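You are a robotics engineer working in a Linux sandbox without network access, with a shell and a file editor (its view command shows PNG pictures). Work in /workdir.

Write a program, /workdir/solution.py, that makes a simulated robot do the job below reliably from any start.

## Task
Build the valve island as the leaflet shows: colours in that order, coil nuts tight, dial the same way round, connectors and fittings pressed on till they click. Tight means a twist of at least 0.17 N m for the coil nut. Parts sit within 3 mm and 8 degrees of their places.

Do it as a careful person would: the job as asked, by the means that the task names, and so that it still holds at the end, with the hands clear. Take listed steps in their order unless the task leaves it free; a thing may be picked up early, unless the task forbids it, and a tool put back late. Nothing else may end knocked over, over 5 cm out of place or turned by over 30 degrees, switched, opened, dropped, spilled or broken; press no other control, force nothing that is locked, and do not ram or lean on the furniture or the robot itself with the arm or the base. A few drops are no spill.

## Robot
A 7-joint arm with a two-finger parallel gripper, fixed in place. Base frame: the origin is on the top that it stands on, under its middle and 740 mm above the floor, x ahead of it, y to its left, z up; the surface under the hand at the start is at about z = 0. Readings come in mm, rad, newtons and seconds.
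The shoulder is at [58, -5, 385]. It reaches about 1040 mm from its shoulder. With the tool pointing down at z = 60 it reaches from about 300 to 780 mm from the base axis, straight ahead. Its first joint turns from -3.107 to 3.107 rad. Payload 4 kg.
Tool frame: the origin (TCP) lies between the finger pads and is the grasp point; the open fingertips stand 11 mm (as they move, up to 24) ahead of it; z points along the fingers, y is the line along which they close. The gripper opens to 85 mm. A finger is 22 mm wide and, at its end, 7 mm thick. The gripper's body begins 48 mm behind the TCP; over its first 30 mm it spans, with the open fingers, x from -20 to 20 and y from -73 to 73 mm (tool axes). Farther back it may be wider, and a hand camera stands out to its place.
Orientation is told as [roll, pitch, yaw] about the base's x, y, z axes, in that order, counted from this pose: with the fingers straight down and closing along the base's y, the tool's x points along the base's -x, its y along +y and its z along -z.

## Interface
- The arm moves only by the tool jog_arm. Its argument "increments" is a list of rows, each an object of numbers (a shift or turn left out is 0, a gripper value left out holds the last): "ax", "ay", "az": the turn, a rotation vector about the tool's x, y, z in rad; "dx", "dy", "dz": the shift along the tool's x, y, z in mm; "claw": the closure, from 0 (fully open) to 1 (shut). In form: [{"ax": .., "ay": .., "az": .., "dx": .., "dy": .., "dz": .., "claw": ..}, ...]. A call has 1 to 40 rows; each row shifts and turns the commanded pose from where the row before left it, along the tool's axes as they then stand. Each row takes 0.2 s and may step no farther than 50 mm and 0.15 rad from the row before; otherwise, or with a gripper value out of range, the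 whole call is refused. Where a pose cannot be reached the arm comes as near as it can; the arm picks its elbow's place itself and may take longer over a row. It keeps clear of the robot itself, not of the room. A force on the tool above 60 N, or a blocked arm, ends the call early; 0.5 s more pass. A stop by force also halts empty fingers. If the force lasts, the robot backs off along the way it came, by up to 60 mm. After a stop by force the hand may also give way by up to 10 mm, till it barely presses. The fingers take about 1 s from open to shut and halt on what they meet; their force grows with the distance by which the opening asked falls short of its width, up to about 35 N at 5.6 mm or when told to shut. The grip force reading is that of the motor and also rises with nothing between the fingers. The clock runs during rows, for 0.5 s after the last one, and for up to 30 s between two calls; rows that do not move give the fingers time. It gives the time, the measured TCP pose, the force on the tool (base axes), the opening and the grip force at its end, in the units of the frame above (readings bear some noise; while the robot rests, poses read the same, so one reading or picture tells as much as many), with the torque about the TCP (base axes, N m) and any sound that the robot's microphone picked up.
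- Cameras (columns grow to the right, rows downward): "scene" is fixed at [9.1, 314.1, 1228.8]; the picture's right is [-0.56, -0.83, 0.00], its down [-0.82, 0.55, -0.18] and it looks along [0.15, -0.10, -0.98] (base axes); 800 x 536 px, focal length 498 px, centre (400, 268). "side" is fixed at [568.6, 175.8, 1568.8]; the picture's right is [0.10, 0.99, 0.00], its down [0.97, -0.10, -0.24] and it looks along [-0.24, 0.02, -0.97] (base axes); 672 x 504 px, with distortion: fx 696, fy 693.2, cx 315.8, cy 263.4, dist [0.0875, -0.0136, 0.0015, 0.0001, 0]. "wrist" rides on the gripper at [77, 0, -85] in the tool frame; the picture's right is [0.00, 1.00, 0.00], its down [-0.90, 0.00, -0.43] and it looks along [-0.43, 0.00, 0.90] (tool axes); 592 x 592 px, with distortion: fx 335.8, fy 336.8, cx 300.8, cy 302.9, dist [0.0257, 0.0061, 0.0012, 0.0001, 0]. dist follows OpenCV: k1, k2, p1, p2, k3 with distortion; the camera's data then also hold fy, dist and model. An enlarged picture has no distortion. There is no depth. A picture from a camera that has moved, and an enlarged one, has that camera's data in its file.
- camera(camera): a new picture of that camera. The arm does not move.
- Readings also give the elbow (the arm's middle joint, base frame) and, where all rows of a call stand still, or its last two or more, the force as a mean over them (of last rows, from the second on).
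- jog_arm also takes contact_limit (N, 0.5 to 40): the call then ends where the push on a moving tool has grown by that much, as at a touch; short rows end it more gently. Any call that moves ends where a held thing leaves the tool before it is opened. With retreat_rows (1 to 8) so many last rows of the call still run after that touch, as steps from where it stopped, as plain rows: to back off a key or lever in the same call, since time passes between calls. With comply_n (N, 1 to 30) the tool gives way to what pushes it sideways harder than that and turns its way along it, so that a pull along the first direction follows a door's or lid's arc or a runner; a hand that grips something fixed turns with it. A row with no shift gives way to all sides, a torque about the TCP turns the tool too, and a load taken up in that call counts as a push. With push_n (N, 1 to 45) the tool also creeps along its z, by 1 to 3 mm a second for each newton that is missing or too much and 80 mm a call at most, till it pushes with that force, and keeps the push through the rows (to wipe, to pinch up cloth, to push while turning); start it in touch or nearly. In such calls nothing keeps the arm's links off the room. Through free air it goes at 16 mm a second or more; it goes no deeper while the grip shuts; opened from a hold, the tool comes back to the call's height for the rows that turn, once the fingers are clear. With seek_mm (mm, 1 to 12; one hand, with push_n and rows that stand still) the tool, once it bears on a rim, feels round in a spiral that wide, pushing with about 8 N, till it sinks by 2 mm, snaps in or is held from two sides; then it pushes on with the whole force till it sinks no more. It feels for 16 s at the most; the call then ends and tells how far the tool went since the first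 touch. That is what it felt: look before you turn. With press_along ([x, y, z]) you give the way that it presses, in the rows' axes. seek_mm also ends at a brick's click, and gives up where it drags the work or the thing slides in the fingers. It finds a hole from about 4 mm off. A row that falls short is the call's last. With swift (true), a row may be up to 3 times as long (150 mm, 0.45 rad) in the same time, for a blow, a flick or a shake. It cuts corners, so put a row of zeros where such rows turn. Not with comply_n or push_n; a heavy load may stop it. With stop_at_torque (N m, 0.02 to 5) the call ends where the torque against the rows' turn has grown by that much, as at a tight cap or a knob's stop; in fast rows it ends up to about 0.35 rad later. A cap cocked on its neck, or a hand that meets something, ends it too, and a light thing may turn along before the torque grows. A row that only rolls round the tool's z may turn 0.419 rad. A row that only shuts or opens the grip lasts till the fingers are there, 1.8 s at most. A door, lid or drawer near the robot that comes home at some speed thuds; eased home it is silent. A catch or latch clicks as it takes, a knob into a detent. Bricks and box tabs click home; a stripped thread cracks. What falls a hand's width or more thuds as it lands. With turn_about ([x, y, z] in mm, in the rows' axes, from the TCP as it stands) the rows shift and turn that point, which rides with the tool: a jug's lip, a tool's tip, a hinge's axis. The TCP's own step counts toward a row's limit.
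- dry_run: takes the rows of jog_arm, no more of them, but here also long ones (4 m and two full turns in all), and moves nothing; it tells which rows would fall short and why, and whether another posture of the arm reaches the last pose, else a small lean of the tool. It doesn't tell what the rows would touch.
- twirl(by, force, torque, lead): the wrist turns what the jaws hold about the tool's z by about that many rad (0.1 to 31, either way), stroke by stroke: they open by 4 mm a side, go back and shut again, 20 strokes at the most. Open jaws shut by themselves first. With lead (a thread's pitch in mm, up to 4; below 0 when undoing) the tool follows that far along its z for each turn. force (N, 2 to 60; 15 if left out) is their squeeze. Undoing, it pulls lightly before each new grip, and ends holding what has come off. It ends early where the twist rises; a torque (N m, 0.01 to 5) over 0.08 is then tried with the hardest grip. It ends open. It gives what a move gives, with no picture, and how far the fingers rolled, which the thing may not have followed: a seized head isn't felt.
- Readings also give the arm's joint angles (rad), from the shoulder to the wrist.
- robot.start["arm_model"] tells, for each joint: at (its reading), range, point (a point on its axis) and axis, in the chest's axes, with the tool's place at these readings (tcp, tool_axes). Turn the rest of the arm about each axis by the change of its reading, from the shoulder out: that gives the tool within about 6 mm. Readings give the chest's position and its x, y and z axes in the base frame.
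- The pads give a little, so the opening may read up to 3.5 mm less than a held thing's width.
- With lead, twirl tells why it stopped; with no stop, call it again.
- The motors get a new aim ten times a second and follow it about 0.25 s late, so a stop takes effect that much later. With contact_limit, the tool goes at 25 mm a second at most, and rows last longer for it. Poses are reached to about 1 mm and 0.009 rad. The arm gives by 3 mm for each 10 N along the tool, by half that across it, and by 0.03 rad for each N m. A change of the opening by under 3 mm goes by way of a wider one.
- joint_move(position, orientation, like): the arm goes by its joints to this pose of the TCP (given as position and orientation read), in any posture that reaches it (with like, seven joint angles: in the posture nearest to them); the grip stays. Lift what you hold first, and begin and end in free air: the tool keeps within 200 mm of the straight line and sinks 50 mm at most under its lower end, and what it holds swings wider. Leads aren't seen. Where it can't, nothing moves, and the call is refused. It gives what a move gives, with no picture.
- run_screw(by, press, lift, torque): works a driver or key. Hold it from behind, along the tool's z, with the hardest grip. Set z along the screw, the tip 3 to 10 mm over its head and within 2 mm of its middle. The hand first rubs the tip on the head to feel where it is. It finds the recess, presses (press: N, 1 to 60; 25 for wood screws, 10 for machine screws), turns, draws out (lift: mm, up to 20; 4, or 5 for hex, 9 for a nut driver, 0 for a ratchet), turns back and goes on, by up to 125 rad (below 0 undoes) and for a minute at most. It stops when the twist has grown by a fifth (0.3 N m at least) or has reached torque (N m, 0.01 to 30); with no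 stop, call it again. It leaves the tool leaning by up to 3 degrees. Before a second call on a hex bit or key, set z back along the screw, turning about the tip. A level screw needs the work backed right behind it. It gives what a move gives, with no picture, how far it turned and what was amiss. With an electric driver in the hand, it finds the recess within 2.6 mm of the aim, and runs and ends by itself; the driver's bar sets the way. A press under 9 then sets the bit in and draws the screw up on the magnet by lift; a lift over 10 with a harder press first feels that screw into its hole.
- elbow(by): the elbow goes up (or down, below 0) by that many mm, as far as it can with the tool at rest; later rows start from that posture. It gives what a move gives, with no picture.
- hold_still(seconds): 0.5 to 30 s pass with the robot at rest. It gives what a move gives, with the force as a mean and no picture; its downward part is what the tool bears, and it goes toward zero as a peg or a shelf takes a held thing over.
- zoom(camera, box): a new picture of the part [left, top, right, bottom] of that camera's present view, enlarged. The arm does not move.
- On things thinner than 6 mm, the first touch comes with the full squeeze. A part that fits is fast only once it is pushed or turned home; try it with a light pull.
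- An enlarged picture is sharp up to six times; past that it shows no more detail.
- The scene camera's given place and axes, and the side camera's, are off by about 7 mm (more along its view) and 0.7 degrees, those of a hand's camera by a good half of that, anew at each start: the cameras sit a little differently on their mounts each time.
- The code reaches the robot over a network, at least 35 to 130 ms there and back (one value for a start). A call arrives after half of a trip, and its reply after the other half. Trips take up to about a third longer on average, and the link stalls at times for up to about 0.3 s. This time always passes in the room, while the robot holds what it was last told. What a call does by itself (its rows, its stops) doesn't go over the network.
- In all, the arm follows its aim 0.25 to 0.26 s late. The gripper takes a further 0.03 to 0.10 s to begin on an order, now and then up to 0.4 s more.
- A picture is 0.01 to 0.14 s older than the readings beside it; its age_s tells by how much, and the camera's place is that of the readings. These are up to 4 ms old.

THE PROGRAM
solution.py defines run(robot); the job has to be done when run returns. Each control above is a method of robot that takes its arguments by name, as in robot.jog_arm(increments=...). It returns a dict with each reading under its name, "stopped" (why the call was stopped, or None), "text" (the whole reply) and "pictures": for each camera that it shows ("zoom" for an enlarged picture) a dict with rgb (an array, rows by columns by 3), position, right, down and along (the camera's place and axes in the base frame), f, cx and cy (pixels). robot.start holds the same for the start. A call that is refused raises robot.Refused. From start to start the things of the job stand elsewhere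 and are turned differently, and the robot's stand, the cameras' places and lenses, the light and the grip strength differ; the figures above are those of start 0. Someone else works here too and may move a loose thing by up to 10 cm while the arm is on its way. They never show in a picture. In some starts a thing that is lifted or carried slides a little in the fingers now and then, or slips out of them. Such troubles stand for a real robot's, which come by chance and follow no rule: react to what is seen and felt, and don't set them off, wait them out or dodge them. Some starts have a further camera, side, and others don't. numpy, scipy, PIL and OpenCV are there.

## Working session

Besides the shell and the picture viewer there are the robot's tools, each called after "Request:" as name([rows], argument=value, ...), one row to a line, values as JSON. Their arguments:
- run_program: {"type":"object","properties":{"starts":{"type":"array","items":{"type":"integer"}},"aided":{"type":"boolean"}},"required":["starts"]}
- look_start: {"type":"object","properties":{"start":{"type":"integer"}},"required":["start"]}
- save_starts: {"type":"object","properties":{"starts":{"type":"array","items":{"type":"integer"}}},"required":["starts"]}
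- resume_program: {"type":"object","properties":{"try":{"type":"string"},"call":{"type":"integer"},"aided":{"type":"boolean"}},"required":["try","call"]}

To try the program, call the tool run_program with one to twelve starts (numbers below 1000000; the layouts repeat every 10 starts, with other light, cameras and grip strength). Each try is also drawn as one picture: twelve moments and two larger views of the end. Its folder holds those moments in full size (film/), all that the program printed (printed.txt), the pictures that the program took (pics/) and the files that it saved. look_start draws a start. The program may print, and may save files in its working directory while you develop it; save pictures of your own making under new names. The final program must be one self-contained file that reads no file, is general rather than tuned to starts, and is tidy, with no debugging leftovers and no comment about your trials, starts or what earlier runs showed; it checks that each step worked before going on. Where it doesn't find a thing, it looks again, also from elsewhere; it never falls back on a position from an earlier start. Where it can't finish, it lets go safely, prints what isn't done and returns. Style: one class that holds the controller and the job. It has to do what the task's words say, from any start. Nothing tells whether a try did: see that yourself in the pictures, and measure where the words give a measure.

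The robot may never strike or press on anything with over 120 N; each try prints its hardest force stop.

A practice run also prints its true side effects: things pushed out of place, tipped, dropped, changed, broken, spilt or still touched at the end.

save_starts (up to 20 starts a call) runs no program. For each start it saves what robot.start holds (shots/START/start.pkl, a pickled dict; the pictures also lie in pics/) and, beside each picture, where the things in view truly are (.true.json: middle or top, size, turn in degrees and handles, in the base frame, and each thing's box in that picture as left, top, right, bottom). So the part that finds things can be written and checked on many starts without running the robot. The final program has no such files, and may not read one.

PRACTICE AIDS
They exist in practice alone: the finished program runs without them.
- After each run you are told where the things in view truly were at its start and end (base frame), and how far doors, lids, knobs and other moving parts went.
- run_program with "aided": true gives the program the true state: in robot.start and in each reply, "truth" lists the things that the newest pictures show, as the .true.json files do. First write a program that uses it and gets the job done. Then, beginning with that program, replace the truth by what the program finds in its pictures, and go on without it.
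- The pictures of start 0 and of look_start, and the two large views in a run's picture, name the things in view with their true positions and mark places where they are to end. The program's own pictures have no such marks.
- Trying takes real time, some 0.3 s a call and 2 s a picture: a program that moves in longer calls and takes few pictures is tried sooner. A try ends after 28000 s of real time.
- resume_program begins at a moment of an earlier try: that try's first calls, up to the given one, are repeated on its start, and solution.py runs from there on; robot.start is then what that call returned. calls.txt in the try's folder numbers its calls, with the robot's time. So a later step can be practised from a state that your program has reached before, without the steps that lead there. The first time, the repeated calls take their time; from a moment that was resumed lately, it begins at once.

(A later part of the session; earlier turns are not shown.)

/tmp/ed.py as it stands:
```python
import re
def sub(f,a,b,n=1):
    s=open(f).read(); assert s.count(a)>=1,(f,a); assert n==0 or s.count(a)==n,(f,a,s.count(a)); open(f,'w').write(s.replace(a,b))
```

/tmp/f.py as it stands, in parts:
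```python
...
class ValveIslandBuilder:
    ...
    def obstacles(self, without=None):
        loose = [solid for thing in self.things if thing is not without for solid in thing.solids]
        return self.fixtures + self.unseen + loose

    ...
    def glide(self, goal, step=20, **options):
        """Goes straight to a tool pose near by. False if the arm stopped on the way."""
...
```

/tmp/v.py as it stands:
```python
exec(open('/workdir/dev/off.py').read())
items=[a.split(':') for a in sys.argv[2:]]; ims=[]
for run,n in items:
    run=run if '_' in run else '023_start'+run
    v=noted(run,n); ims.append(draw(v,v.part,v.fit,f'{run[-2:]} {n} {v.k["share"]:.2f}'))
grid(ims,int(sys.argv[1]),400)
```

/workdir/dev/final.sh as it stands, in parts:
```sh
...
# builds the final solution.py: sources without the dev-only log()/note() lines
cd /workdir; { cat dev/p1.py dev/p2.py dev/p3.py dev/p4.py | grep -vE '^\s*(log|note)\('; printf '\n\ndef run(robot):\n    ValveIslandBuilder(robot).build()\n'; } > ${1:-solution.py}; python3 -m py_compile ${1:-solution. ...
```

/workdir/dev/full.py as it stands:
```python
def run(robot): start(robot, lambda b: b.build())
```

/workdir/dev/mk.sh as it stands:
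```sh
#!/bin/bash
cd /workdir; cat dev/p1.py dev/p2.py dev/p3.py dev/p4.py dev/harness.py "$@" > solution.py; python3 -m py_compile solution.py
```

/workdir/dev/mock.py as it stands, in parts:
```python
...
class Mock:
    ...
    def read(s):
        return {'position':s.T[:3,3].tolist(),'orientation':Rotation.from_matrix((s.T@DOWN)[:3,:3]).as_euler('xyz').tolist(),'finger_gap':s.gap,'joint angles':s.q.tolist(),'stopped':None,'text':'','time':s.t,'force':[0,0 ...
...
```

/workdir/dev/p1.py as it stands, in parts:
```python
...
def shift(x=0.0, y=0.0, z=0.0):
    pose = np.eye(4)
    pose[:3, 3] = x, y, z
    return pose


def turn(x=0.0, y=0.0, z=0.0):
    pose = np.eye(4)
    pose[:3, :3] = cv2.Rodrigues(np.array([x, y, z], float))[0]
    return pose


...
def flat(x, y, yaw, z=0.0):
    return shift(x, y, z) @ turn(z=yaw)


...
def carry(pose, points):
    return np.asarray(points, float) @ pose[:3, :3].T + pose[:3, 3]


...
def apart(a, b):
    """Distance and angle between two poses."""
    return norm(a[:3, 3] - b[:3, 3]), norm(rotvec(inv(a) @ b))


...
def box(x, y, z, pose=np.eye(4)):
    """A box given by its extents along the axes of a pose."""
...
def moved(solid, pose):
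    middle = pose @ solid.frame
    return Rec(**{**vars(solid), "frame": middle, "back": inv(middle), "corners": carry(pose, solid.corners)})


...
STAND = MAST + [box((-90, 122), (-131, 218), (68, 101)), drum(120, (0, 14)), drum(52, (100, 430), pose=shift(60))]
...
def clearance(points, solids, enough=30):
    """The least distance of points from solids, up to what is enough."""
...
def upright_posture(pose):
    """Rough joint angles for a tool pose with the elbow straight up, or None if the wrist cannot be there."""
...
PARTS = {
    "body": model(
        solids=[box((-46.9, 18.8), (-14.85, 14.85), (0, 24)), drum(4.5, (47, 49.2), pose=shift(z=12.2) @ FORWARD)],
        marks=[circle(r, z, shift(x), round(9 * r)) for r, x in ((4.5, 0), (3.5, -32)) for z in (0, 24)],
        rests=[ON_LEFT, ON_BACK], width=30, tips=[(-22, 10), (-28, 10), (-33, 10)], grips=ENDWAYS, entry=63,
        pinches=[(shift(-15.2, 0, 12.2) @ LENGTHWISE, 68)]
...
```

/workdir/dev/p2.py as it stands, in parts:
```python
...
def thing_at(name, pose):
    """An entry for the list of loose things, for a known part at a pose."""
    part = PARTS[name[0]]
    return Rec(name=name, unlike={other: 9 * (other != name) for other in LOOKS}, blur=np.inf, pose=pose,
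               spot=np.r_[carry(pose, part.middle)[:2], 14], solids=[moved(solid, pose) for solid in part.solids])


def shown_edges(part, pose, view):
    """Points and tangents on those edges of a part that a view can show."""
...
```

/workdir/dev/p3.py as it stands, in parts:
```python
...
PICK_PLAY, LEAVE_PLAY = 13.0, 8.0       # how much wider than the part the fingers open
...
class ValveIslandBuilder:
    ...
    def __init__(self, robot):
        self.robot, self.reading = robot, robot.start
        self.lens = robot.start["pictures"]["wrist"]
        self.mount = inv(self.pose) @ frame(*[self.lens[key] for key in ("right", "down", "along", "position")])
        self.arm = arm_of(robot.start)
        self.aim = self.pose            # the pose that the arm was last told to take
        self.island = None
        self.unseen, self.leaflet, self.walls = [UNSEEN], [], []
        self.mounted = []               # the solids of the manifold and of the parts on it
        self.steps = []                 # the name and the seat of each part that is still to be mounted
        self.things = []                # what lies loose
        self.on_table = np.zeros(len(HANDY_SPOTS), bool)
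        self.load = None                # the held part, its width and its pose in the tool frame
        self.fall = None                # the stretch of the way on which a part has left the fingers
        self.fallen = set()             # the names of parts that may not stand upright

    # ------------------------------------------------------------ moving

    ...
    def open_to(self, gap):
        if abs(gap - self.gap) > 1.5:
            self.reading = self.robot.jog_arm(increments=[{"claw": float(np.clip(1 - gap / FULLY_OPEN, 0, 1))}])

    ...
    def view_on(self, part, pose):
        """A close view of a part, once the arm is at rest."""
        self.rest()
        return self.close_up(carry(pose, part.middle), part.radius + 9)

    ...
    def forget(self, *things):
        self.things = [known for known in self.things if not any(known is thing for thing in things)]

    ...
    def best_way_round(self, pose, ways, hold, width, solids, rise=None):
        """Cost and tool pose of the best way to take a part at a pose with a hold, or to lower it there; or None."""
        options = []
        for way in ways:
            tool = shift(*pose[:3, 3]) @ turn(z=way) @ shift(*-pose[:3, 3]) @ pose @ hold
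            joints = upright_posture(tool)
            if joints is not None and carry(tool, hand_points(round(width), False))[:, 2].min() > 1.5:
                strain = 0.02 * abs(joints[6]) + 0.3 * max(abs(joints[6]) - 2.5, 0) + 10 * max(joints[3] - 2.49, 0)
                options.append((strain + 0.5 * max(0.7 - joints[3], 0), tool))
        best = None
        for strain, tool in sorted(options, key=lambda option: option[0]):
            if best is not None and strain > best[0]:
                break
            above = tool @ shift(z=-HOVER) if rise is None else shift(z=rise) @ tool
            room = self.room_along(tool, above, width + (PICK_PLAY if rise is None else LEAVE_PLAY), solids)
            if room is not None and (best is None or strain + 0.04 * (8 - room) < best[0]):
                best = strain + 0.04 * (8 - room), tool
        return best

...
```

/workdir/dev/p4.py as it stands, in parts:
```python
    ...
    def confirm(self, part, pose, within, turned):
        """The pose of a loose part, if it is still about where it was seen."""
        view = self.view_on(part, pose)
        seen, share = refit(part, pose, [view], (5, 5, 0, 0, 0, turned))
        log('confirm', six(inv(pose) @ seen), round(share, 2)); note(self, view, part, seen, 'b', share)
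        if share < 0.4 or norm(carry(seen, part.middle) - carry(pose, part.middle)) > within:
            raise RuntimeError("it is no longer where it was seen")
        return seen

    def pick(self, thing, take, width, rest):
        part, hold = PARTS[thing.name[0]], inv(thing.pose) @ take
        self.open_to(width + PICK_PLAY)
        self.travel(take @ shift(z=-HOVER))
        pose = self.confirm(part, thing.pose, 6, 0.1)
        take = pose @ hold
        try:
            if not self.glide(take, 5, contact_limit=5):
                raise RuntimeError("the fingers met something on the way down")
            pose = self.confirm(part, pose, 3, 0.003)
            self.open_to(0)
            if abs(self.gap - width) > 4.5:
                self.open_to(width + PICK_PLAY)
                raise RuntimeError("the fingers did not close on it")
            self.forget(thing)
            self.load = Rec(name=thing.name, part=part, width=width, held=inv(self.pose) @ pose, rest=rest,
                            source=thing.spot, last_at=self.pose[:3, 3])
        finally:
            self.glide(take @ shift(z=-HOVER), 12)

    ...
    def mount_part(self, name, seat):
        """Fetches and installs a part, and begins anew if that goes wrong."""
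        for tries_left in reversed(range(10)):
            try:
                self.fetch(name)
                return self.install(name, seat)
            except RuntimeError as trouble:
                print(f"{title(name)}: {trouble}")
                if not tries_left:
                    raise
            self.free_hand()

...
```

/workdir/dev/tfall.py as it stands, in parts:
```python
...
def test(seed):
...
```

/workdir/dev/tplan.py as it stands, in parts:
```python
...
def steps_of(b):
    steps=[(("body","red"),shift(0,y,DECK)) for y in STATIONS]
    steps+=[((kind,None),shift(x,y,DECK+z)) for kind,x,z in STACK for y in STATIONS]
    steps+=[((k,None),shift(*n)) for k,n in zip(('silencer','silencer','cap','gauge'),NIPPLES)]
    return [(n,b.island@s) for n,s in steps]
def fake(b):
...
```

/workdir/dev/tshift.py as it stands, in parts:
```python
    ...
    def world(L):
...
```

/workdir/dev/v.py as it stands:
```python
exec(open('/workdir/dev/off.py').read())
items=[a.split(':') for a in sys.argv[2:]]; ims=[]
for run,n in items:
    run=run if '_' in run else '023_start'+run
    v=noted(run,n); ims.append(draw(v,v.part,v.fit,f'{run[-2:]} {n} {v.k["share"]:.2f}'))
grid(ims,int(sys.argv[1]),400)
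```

```bash
cd /workdir; python3 dev/v.py 3 037_start100:0308a 037_start100:0313b 037_start100:0316b; grep -v '^   [0-9]' runs/037_start100/log.txt | tail -72 | cut -c1-170 | head -11
```

```text
take [373.59 426.39  33.69   0.    -0.   155.85] hold [ -5.     0.    33.69   0.    -0.   180.  ]
confirm [-0.15  0.31  0.    0.    0.   -0.36] 0.85
confirm [-0.21  0.04  0.    0.    0.    0.  ] 0.89
in hand [-0.   -0.37  0.04  0.06 -0.16 -0.11] 0.87 wide [-0.26 -0.36 -0.32  0.1  -0.05 -0.15] 0.88 gap 27.9
over [  0.25  -0.47 -41.23   0.06  -0.01   0.09]
fastened True -0.2 [0.2, 0.5, 2.4]
seated [ 0.18 -0.55  0.34  0.    0.   -0.04] 0.88
===== ('coil', None) 521.1 419
located ('coil', None) [108.33 230.73   0.     0.     0.    29.92] 0.34 1.4
lying [ 113.56  213.11   29.9  -156.05   89.71    0.  ] 3.14 0.5
located ('coil', None) [120.72 202.08   0.     0.     0.   -59.48] 0.68 1.1
```

View /tmp/m.png

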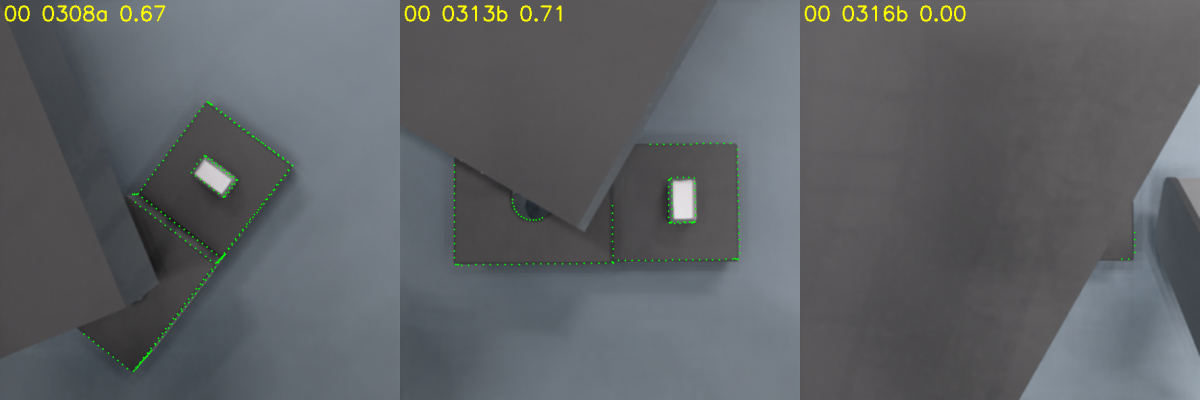

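```bash
cd /workdir; cat dev/stats.py | head -30; python3 dev/stats.py 037 | cut -c1-200; grep -n -B14 'met something' runs/037_start103/log.txt | cut -c1-230
```

```text
import sys,glob,re,ast,numpy as np
for d in sorted(sum([glob.glob(f'/workdir/runs/{p}*') for p in sys.argv[1:]],[])):
    L=open(d+'/log.txt').read()
    q=np.array([ast.literal_eval(m) for m in re.findall(r' q (\[.*?\])',L)])
    seeks=re.findall(r'^.*seek_mm.*$',L,re.M)
    print(d[-11:],'calls',len(q),'ref',L.count('REFUSED'),'|J3| %.2f |J5| %.2f'%(abs(q[:,2]).max(),abs(q[:,4]).max()),'J4>=2.53:',(q[:,3]>=2.53).sum(),'outreach',L.count('out of reach'),'seeks',[('snap' in s) for s in seeks],'clicks',L.count('\nclick '),'nuts',L.count('\nstrokes'),'F60',L.count('passed its limit'), 'prints',L.count('PRINT')-1)
37_start100 calls 329 ref 0 |J3| 0.73 |J5| 0.65 J4>=2.53: 0 outreach 0 seeks [] clicks 0 nuts 0 F60 0 prints 11
37_start101 calls 1039 ref 0 |J3| 1.01 |J5| 1.44 J4>=2.53: 0 outreach 0 seeks [True] clicks 8 nuts 4 F60 0 prints 6
37_start102 calls 1123 ref 7 |J3| 0.99 |J5| 1.42 J4>=2.53: 0 outreach 0 seeks [True] clicks 8 nuts 4 F60 0 prints 4
37_start103 calls 870 ref 0 |J3| 0.95 |J5| 1.42 J4>=2.53: 15 outreach 0 seeks [True] clicks 8 nuts 4 F60 0 prints 1
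37_start104 calls 984 ref 0 |J3| 1.00 |J5| 1.49 J4>=2.53: 0 outreach 0 seeks [True, True, True, True] clicks 8 nuts 4 F60 0 prints 6
37_start105 calls 895 ref 0 |J3| 0.96 |J5| 1.39 J4>=2.53: 20 outreach 0 seeks [True, False, True, True] clicks 8 nuts 4 F60 0 prints 0
37_start106 calls 864 ref 0 |J3| 0.96 |J5| 1.23 J4>=2.53: 2 outreach 0 seeks [True, True] clicks 8 nuts 4 F60 0 prints 1
37_start107 calls 888 ref 0 |J3| 0.83 |J5| 0.72 J4>=2.53: 0 outreach 0 seeks [True, True] clicks 8 nuts 4 F60 0 prints 0
037_start96 calls 879 ref 0 |J3| 0.95 |J5| 1.15 J4>=2.53: 20 outreach 0 seeks [] clicks 8 nuts 4 F60 0 prints 1
037_start97 calls 913 ref 0 |J3| 0.88 |J5| 0.68 J4>=2.53: 0 outreach 0 seeks [False, True, True, True] clicks 8 nuts 4 F60 0 prints 2
037_start98 calls 859 ref 0 |J3| 0.97 |J5| 1.45 J4>=2.53: 0 outreach 0 seeks [True, True] clicks 8 nuts 4 F60 0 prints 2
037_start99 calls 1015 ref 2 |J3| 1.03 |J5| 1.29 J4>=2.53: 0 outreach 0 seeks [True, True] clicks 8 nuts 4 F60 0 prints 6
179-   191 joint_move 0  t 353.5 [161.5, 229.6, 135.3] [0.003, 0.442, -0.401] F [0.2, 0.3, 0.1] T [-0.03, 0.03, -0.02] gap 37.7 0.1 q [0.32, 0.69, -0.47, 2.38, -0.32, 0.34, 2.33] dq 0.05  
180-   192 jog_arm 1  t 354.8 [161.6, 229.8, 135.4] [0.004, 0.44, -0.4] F [-0.5, -0.2, -0.1] T [-0.04, 0.02, 0.01] gap 85.1 0.0 q [0.32, 0.69, -0.47, 2.38, -0.32, 0.34, 2.33]   
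181-   193 hold_still 0 {'seconds': 0.5} t 355.9 [161.6, 229.8, 135.4] [0.004, 0.44, -0.4] F [0.4, -0.5, 0.6] T [0.02, 0.01, 0.02] gap 85.1 0.1 q [0.32, 0.69, -0.47, 2.38, -0.32, 0.34, 2.33]   
182-located ('body', 'green') [131.62 233.18   0.    -0.    -0.   -97.03] 0.84 0.3
183-alone (('body', 'green'), np.float64(0.4))
184-move [133.34 247.08  28.55   0.     0.    82.97] lean 0.0 width 30 to tilt 0.0
185-   196 jog_arm 1  t 359.7 [161.6, 229.8, 135.4] [0.004, 0.44, -0.4] F [0.1, 0.4, -0.1] T [-0.02, -0.01, -0.02] gap 43.2 0.0 q [0.32, 0.69, -0.47, 2.38, -0.32, 0.34, 2.33]   
186-   197 joint_move 0  t 361.1 [161.6, 229.8, 169.9] [0.004, 0.438, -0.402] F [-0.3, -0.6, -0.2] T [0.02, -0.03, -0.05] gap 43.2 0.1 q [0.3, 0.56, -0.5, 2.36, -0.32, 0.47, 2.29] dq 0.02  
187-   198 joint_move 0  t 376.7 [150.8, 304.3, 170.3] [-0.002, -0.004, 1.45] F [-0.4, 0.1, 0.5] T [-0.03, 0.02, 0.05] gap 43.2 0.1 q [1.34, 0.45, 0.08, 2.26, -0.08, 0.44, -2.88] dq 0.17  
188-   199 joint_move 0  t 378.8 [133.4, 246.7, 88.0] [-0.002, -0.002, 1.45] F [0.3, -0.9, 0.0] T [-0.02, -0.01, -0.02] gap 43.2 0.0 q [1.27, 0.68, -0.0, 2.49, -0.14, -0.03, -2.82] dq 0.15  
189-   200 hold_still 0 {'seconds': 0.5} t 379.8 [133.4, 247.0, 88.3] [-0.002, -0.004, 1.45] F [0.4, -0.2, -1.1] T [0.02, 0.02, -0.03] gap 43.2 0.2 q [1.27, 0.68, -0.0, 2.49, -0.14, -0.03, -2.82]   
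190-confirm [ 0.07 -0.11  0.    0.    0.   -0.13] 0.91
191-   202 jog_arm 13 {'contact_limit': 5} t 382.8 [133.4, 247.7, 45.5] [-0.002, -0.002, 1.45] F [-1.1, 1.0, 0.8] T [-0.01, -0.02, 0.01] gap 43.2 0.1 q [1.21, 0.85, -0.09, 2.48, -0.36, -0.2, -2.61]  stopped in row 11: the force on
192-   203 jog_arm 4  t 384.1 [132.5, 246.4, 89.3] [0.002, 0.0, 1.443] F [0.4, -0.2, -0.3] T [0.0, -0.02, 0.0] gap 43.2 0.1 q [1.26, 0.68, -0.02, 2.48, -0.39, -0.02, -2.58]   
193:PRINT green body: the fingers met something on the way down
```

```bash
cd /workdir; sed -n '/===== (.silencer/,$p' runs/037_start104/log.txt | grep -v '^   [0-9]' | cut -c1-170 | head -70
```

```text
===== ('silencer', None) 1872.2 1263
located ('silencer', None) [ 119.   -235.61    0.      0.      0.     -0.  ] 0.78 1.9
alone (('silencer', None), np.float64(3.7))
take [ 119.49 -237.47   31.05    4.2    -3.22  104.94] hold [  0.5   -1.86  31.05   4.2   -3.22 104.94]
confirm [-0.46  0.14  0.    0.    0.    0.  ] 0.88
confirm [-0.02 -0.48  0.    0.    0.    0.  ] 0.83
PRINT silencer: it slipped out of the fingers
located ('silencer', None) [ 103.47 -345.28   11.94  -68.11   76.09   62.29] 0.66 1.6
lying [ 103.37 -345.25   10.08  -67.23   75.06   62.93] 1.64 0.82
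alone (('silencer', None), np.float64(2.2))
move [ 104.72 -333.     29.33    1.54    1.38  -96.29] lean 0.03 width 19 to tilt 1.66
confirm [ 0.01 -0.3  -0.19 -0.03  0.   -0.  ] 0.76
confirm [-0.03  0.11  0.38 -0.    0.   -0.  ] 0.79
PRINT silencer: it slipped out of the fingers
located ('silencer', None) [  85.06 -419.88    0.      0.      0.     -0.  ] 0.77 1.9
lying [  85.58 -420.29    0.      0.      0.     -0.01] 0.0 0.83
alone (('silencer', None), np.float64(3.6))
take [  85.58 -422.22   31.05    3.6    -3.6    89.94] hold [ 0.   -1.93 31.05  3.6  -3.6  89.95]
confirm [ 0.1   0.25  0.    0.    0.   -0.  ] 0.87
confirm [-0.39 -0.17  0.    0.    0.    0.  ] 0.85
in hand [ 0.78 -0.05 -0.   -0.02  0.1   0.  ] 0.76 wide [ 0.6  -1.53  2.26  1.39  0.16  0.01] 0.8 gap 17.6
over [ -1.21   0.17 -12.24   0.02  -0.21   0.01]
click 0.7987262242584734 [0.6, -0.3, -4.0]
fastened True 0.8 [-1.2, -0.9, -3.5]
seated [-0.44 -0.03  0.48  0.    0.    0.  ] 0.86
===== ('silencer', None) 2026.0 1355
located ('silencer', None) [ 387.68 -484.81    0.      0.      0.      0.  ] 0.79 1.8
lying [ 387.82 -485.16    0.      0.      0.      0.  ] 0.0 0.85
alone (('silencer', None), np.float64(3.6))
take [ 393.59 -488.5    30.19   20.96   -5.62  148.73] hold [  5.77  -3.33  30.19  20.96  -5.62 148.73]
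confirm [-0.36  0.64  0.    0.    0.    0.  ] 0.87
confirm [ 0.32 -0.22  0.    0.    0.   -0.  ] 0.78
PRINT silencer: it slipped out of the fingers
located ('silencer', None) [371.79 -89.82  11.94  18.89  93.73 -17.28] 0.69 1.7
lying [371.82 -89.74   9.46  18.41  91.97 -17.4 ] 1.63 0.77
alone (('silencer', None), np.float64(2.5))
move [383.05 -94.42  28.81  -3.18   0.66 157.32] lean 0.04 width 19 to tilt 1.66
confirm [-0.01  0.1   0.26 -0.03 -0.   -0.  ] 0.75
confirm [ 0.01 -0.17 -0.19 -0.01 -0.   -0.  ] 0.77
PRINT silencer: it slipped out of the fingers
located ('silencer', None) [445.86  36.92  11.94  71.6   73.95 -65.48] 0.7 1.3
lying [446.    36.93  10.18  70.78  72.99 -66.13] 1.64 0.81
alone (('gauge', None), np.float64(2.0))
move [ 440.74   19.33   30.69   23.24    6.36 -177.12] lean 0.27 width 32 to tilt 1.66
confirm [-0.   -0.03  0.03 -0.04  0.   -0.  ] 0.72
confirm [-0.02 -0.17  0.31 -0.    0.   -0.  ] 0.72
in hand [-0.03  0.18 -0.67 -0.07 -0.08 -0.  ] 0.74 wide [ 0.34  0.07 -0.67 -0.08 -0.07 -0.09] 0.74 gap 34.2
located ('silencer', None) [ 348.99 -256.28   11.94  105.19   44.7   -96.2 ] 0.69 1.2
lying [ 348.84 -256.23    9.42  102.97   43.95  -97.76] 1.62 0.78
alone (('silencer', None), np.float64(1.8))
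move [ 329.37 -276.56   26.46   55.26   23.58 -124.19] lean 0.84 width 19 to tilt 0.0
confirm [ 0.    0.03 -0.01 -0.01  0.   -0.  ] 0.79
confirm [-0.    0.11  0.06 -0.    0.   -0.  ] 0.68
in hand [ 0.16  0.05  0.11  0.02 -0.15 -0.  ] 0.76 wide [-0.82  0.11  0.47  0.04 -1.11 -0.  ] 0.82 gap 17.5
located ('silencer', None) [ 367.13 -315.67    0.      0.      0.     -0.  ] 0.78 1.8
lying [ 367.19 -316.16    0.      0.      0.     -0.  ] 0.0 0.79
alone (('silencer', None), np.float64(3.7))
take [ 371.91 -320.88   30.19   18.87   -7.82  133.91] hold [  4.71  -4.71  30.19  18.87  -7.82 133.92]
confirm [-0.61  0.38  0.    0.    0.    0.  ] 0.87
confirm [ 0.21 -0.15  0.    0.    0.   -0.  ] 0.79
in hand [ 0.1   0.15  0.01  0.03  0.05 -0.  ] 0.78 wide [-1.21  1.57 -1.47  1.38  1.31 -0.01] 0.8 gap 17.6
over [ -3.33   0.03 -12.88  -0.11  -0.17  -0.12]
click 0.7006516722602214 [-1.1, -0.1, -3.0]
fastened True 0.7 [-0.5, -0.6, -3.4]
seated [-0.69  0.26  0.68  0.    0.    0.  ] 0.89
===== ('cap', None) 2308.2 1530
located ('cap', None) [ 225.84 -301.43    0.      0.      0.      0.  ] 0.98 1.2
alone (('cap', None), np.float64(3.1))
take [ 227.75 -304.74   31.69    9.6    -5.54  119.7 ] hold [  1.91  -3.31  31.69   9.6   -5.54 119.7 ]
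confirm [-0.4  -0.28  0.    0.    0.    0.  ] 0.86
```

```bash
cd /workdir; cat > /tmp/e.py <<'E'
exec(open('/tmp/ed.py').read())
sub('dev/p4.py','''        """The pose of a loose part, if it is still about where it was seen."""
        view = self.view_on(part, pose)
''','''        """The pose of a loose part, if it is still about where it was seen. If it is hidden, the grip has to tell."""
        view = self.view_on(part, pose)
        if len(shown_edges(part, pose, view)[0]) < 30:
            return pose
''')
sub('dev/p4.py','''        part, hold = PARTS[thing.name[0]], inv(thing.pose) @ take
        self.open_to(width + PICK_PLAY)
''','''        part, hold = PARTS[thing.name[0]], inv(thing.pose) @ take
        self.tried.append(take)
        self.open_to(width + PICK_PLAY)
''')
sub('dev/p4.py','''            self.forget(thing)
            self.load = Rec(''','''            self.forget(thing)
            self.tried.clear()
            self.load = Rec(''')
sub('dev/p3.py','''        self.fallen = set()             # the names of parts that may not stand upright
''','''        self.fallen = set()             # the names of parts that may not stand upright
        self.tried = []                 # the tool's poses that have been tried in vain since the last part was taken
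''')
sub('dev/p3.py','''            joints = upright_posture(tool)
            if joints is not None and carry(tool''','''            in_vain = sum(np.less(apart(tool, take), (8, 0.25)).all() for take in self.tried)
            joints = upright_posture(tool) if in_vain < 2 else None
            if joints is not None and carry(tool''')
sub('dev/p4.py','reversed(range(10))','reversed(range(15))')
E
python3 /tmp/e.py; cat dev/tfall.py
```

```text
import sys,os
args=sys.argv[1:]; sys.argv=sys.argv[:1]; __name__='x'
exec(open('/workdir/dev/tplan.py').read())
def case(seed):
    rng=np.random.default_rng(seed)
    L=rng.integers(10); b=world(L); fake(b); b.glide(shift(z=50)@b.aim); y=ISLAND_Y[L]
    b.walls=[box((far,far+400),(-1500,1500),(-20,1500),turn(z=a)) for a,far in ((0,720),(pi/2,y+545),(pi,104),(-pi/2,822-y))]
    b.things=[t for t in b.things if t.spot[0]>-50]
    steps=steps_of(b); k=rng.integers(20); name,seat=steps[k]; part=PARTS[name[0]]
    src=None
    for nm,s in steps[:k+1]:
        own=[t for t in b.things if t.name==nm]
        src=min(own,key=lambda t:norm(t.spot-s[:3,3])) if own else None
        if src: b.forget(src)
    if src is None: return None
    for nm,s in steps[:k]: b.mounted+=[moved(x,s) for x in PARTS[nm[0]].solids]
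    b.steps=steps[k:]; src=src.spot
    rest=part.rests[rng.integers(len(part.rests))]; R=turn(z=rng.random()*7)@rest; pts=carry(R,part.points)
    solids=[s for s in b.obstacles()]
    room=lambda p:clearance(pts+[p[0],p[1],0],solids,5)
    way=seat[:3,3]-src; way[2]=0; go=min(max(0,rng.uniform(-2,2.5))*110,norm(way))
    p=src+way/norm(way)*go
    if room(p)<1:
        if clearance(pts+[p[0],p[1],0],b.mounted,5)<1 and rng.random()<0.35: return 'island',name,p
        for _ in range(200):
            p=p+np.r_[rng.normal(0,10,2),0]
            if room(p)>=1: break
    d=85*np.exp(rng.normal(0,0.6))*(0.6 if name[0] in('body','coil') else 1); a=rng.random()*7; v=np.array([np.cos(a),np.sin(a),0])*3
    while d>0:
        d-=3
        if room(p+v)<0.5:
            d*=0.3; a=rng.random()*7; v=np.array([np.cos(a),np.sin(a),0])*3
        else: p=p+v
    pose=shift(p[0],p[1])@R; b.things.append(thing_at(name,pose)); b.survey=lambda o=0:None; b.L=L
    b.where={k:round(clearance(carry(pose,part.points),s,99)) for k,s in dict(stand=STAND,leaf=b.leaflet,wall=b.walls,isl=b.mounted,things=[s for t in b.things[:-1] for s in t.solids]).items()}
    return b,name,seat,pose
def test(seed):
    c=case(seed)
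    if c is None: return
    if c[0]=='island': print(seed,'ISLAND',c[1][0],flush=True); return
    b,name,seat,pose=c; t0=time.process_time()
    if min(b.where.values())>75 and not os.environ.get('ALL'): print(seed,'open',flush=True); return
    try: b.fetch(name); b.line_up(seat); r='ok'
    except RuntimeError as e: r='FAIL '+str(e)
    print(seed,r,name[0],'L',b.L,pose[:2,3].round(),f'tilt {tilt_of(pose):.1f}',{k:v for k,v in b.where.items() if v<60},f'{b.msg.count("[")//2} picks {time.process_time()-t0:.0f}s',b.msg if os.environ.get('MSG') else '',flush=True)
if args:
    for seed in (range(*map(int,args[0].split(':'))) if ':' in args[0] else map(int,args)): test(seed)
```

```bash
cd /workdir; cat > dev/tmove.py <<'E'
import sys,os
margs=sys.argv[1:]; sys.argv=sys.argv[:1]
exec(open('/workdir/dev/tfall.py').read())
def case(seed):
    rng=np.random.default_rng(seed)
    L=rng.integers(10); b=world(L); fake(b); b.glide(shift(z=50)@b.aim); y=ISLAND_Y[L]
    b.walls=[box((far,far+400),(-1500,1500),(-20,1500),turn(z=a)) for a,far in ((0,720),(pi/2,y+545),(pi,104),(-pi/2,822-y))]
    b.things=[t for t in b.things if t.spot[0]>-50]
    steps=steps_of(b); k=rng.integers(20); name,seat=steps[k]; part=PARTS[name[0]]
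    for nm,s in steps[:k+1]:
        own=[t for t in b.things if t.name==nm]
        src=min(own,key=lambda t:norm(t.spot-s[:3,3])) if own else None
        if src: b.forget(src)
    if src is None: return None
    for nm,s in steps[:k]: b.mounted+=[moved(x,s) for x in PARTS[nm[0]].solids]
    b.steps=steps[k:]; solids=b.obstacles()
    for _ in range(100):
        a=rng.random()*7; p=src.spot+rng.uniform(50,100)*np.array([np.cos(a),np.sin(a),0])
        pose=flat(p[0],p[1],rng.random()*7)@part.rests[0]
        if clearance(carry(pose,part.points),solids,10)>=8: break
    b.things.append(thing_at(name,pose)); b.survey=lambda o=0:None; b.L=L
    b.where={k:round(clearance(carry(pose,part.points),s,99)) for k,s in dict(stand=STAND,leaf=b.leaflet,wall=b.walls,isl=b.mounted).items()}
    return b,name,seat,pose
for seed in (range(*map(int,margs[0].split(':'))) if ':' in margs[0] else map(int,margs)): test(seed)
E
for i in 1 2 3 4; do cp dev/p$i.py dev/p${i}_038.py; done; dev/mk.sh dev/full.py; (nice python3 dev/tmove.py 0:700 > /tmp/tmove.txt 2>&1 &)
```

```text
(no output)
```

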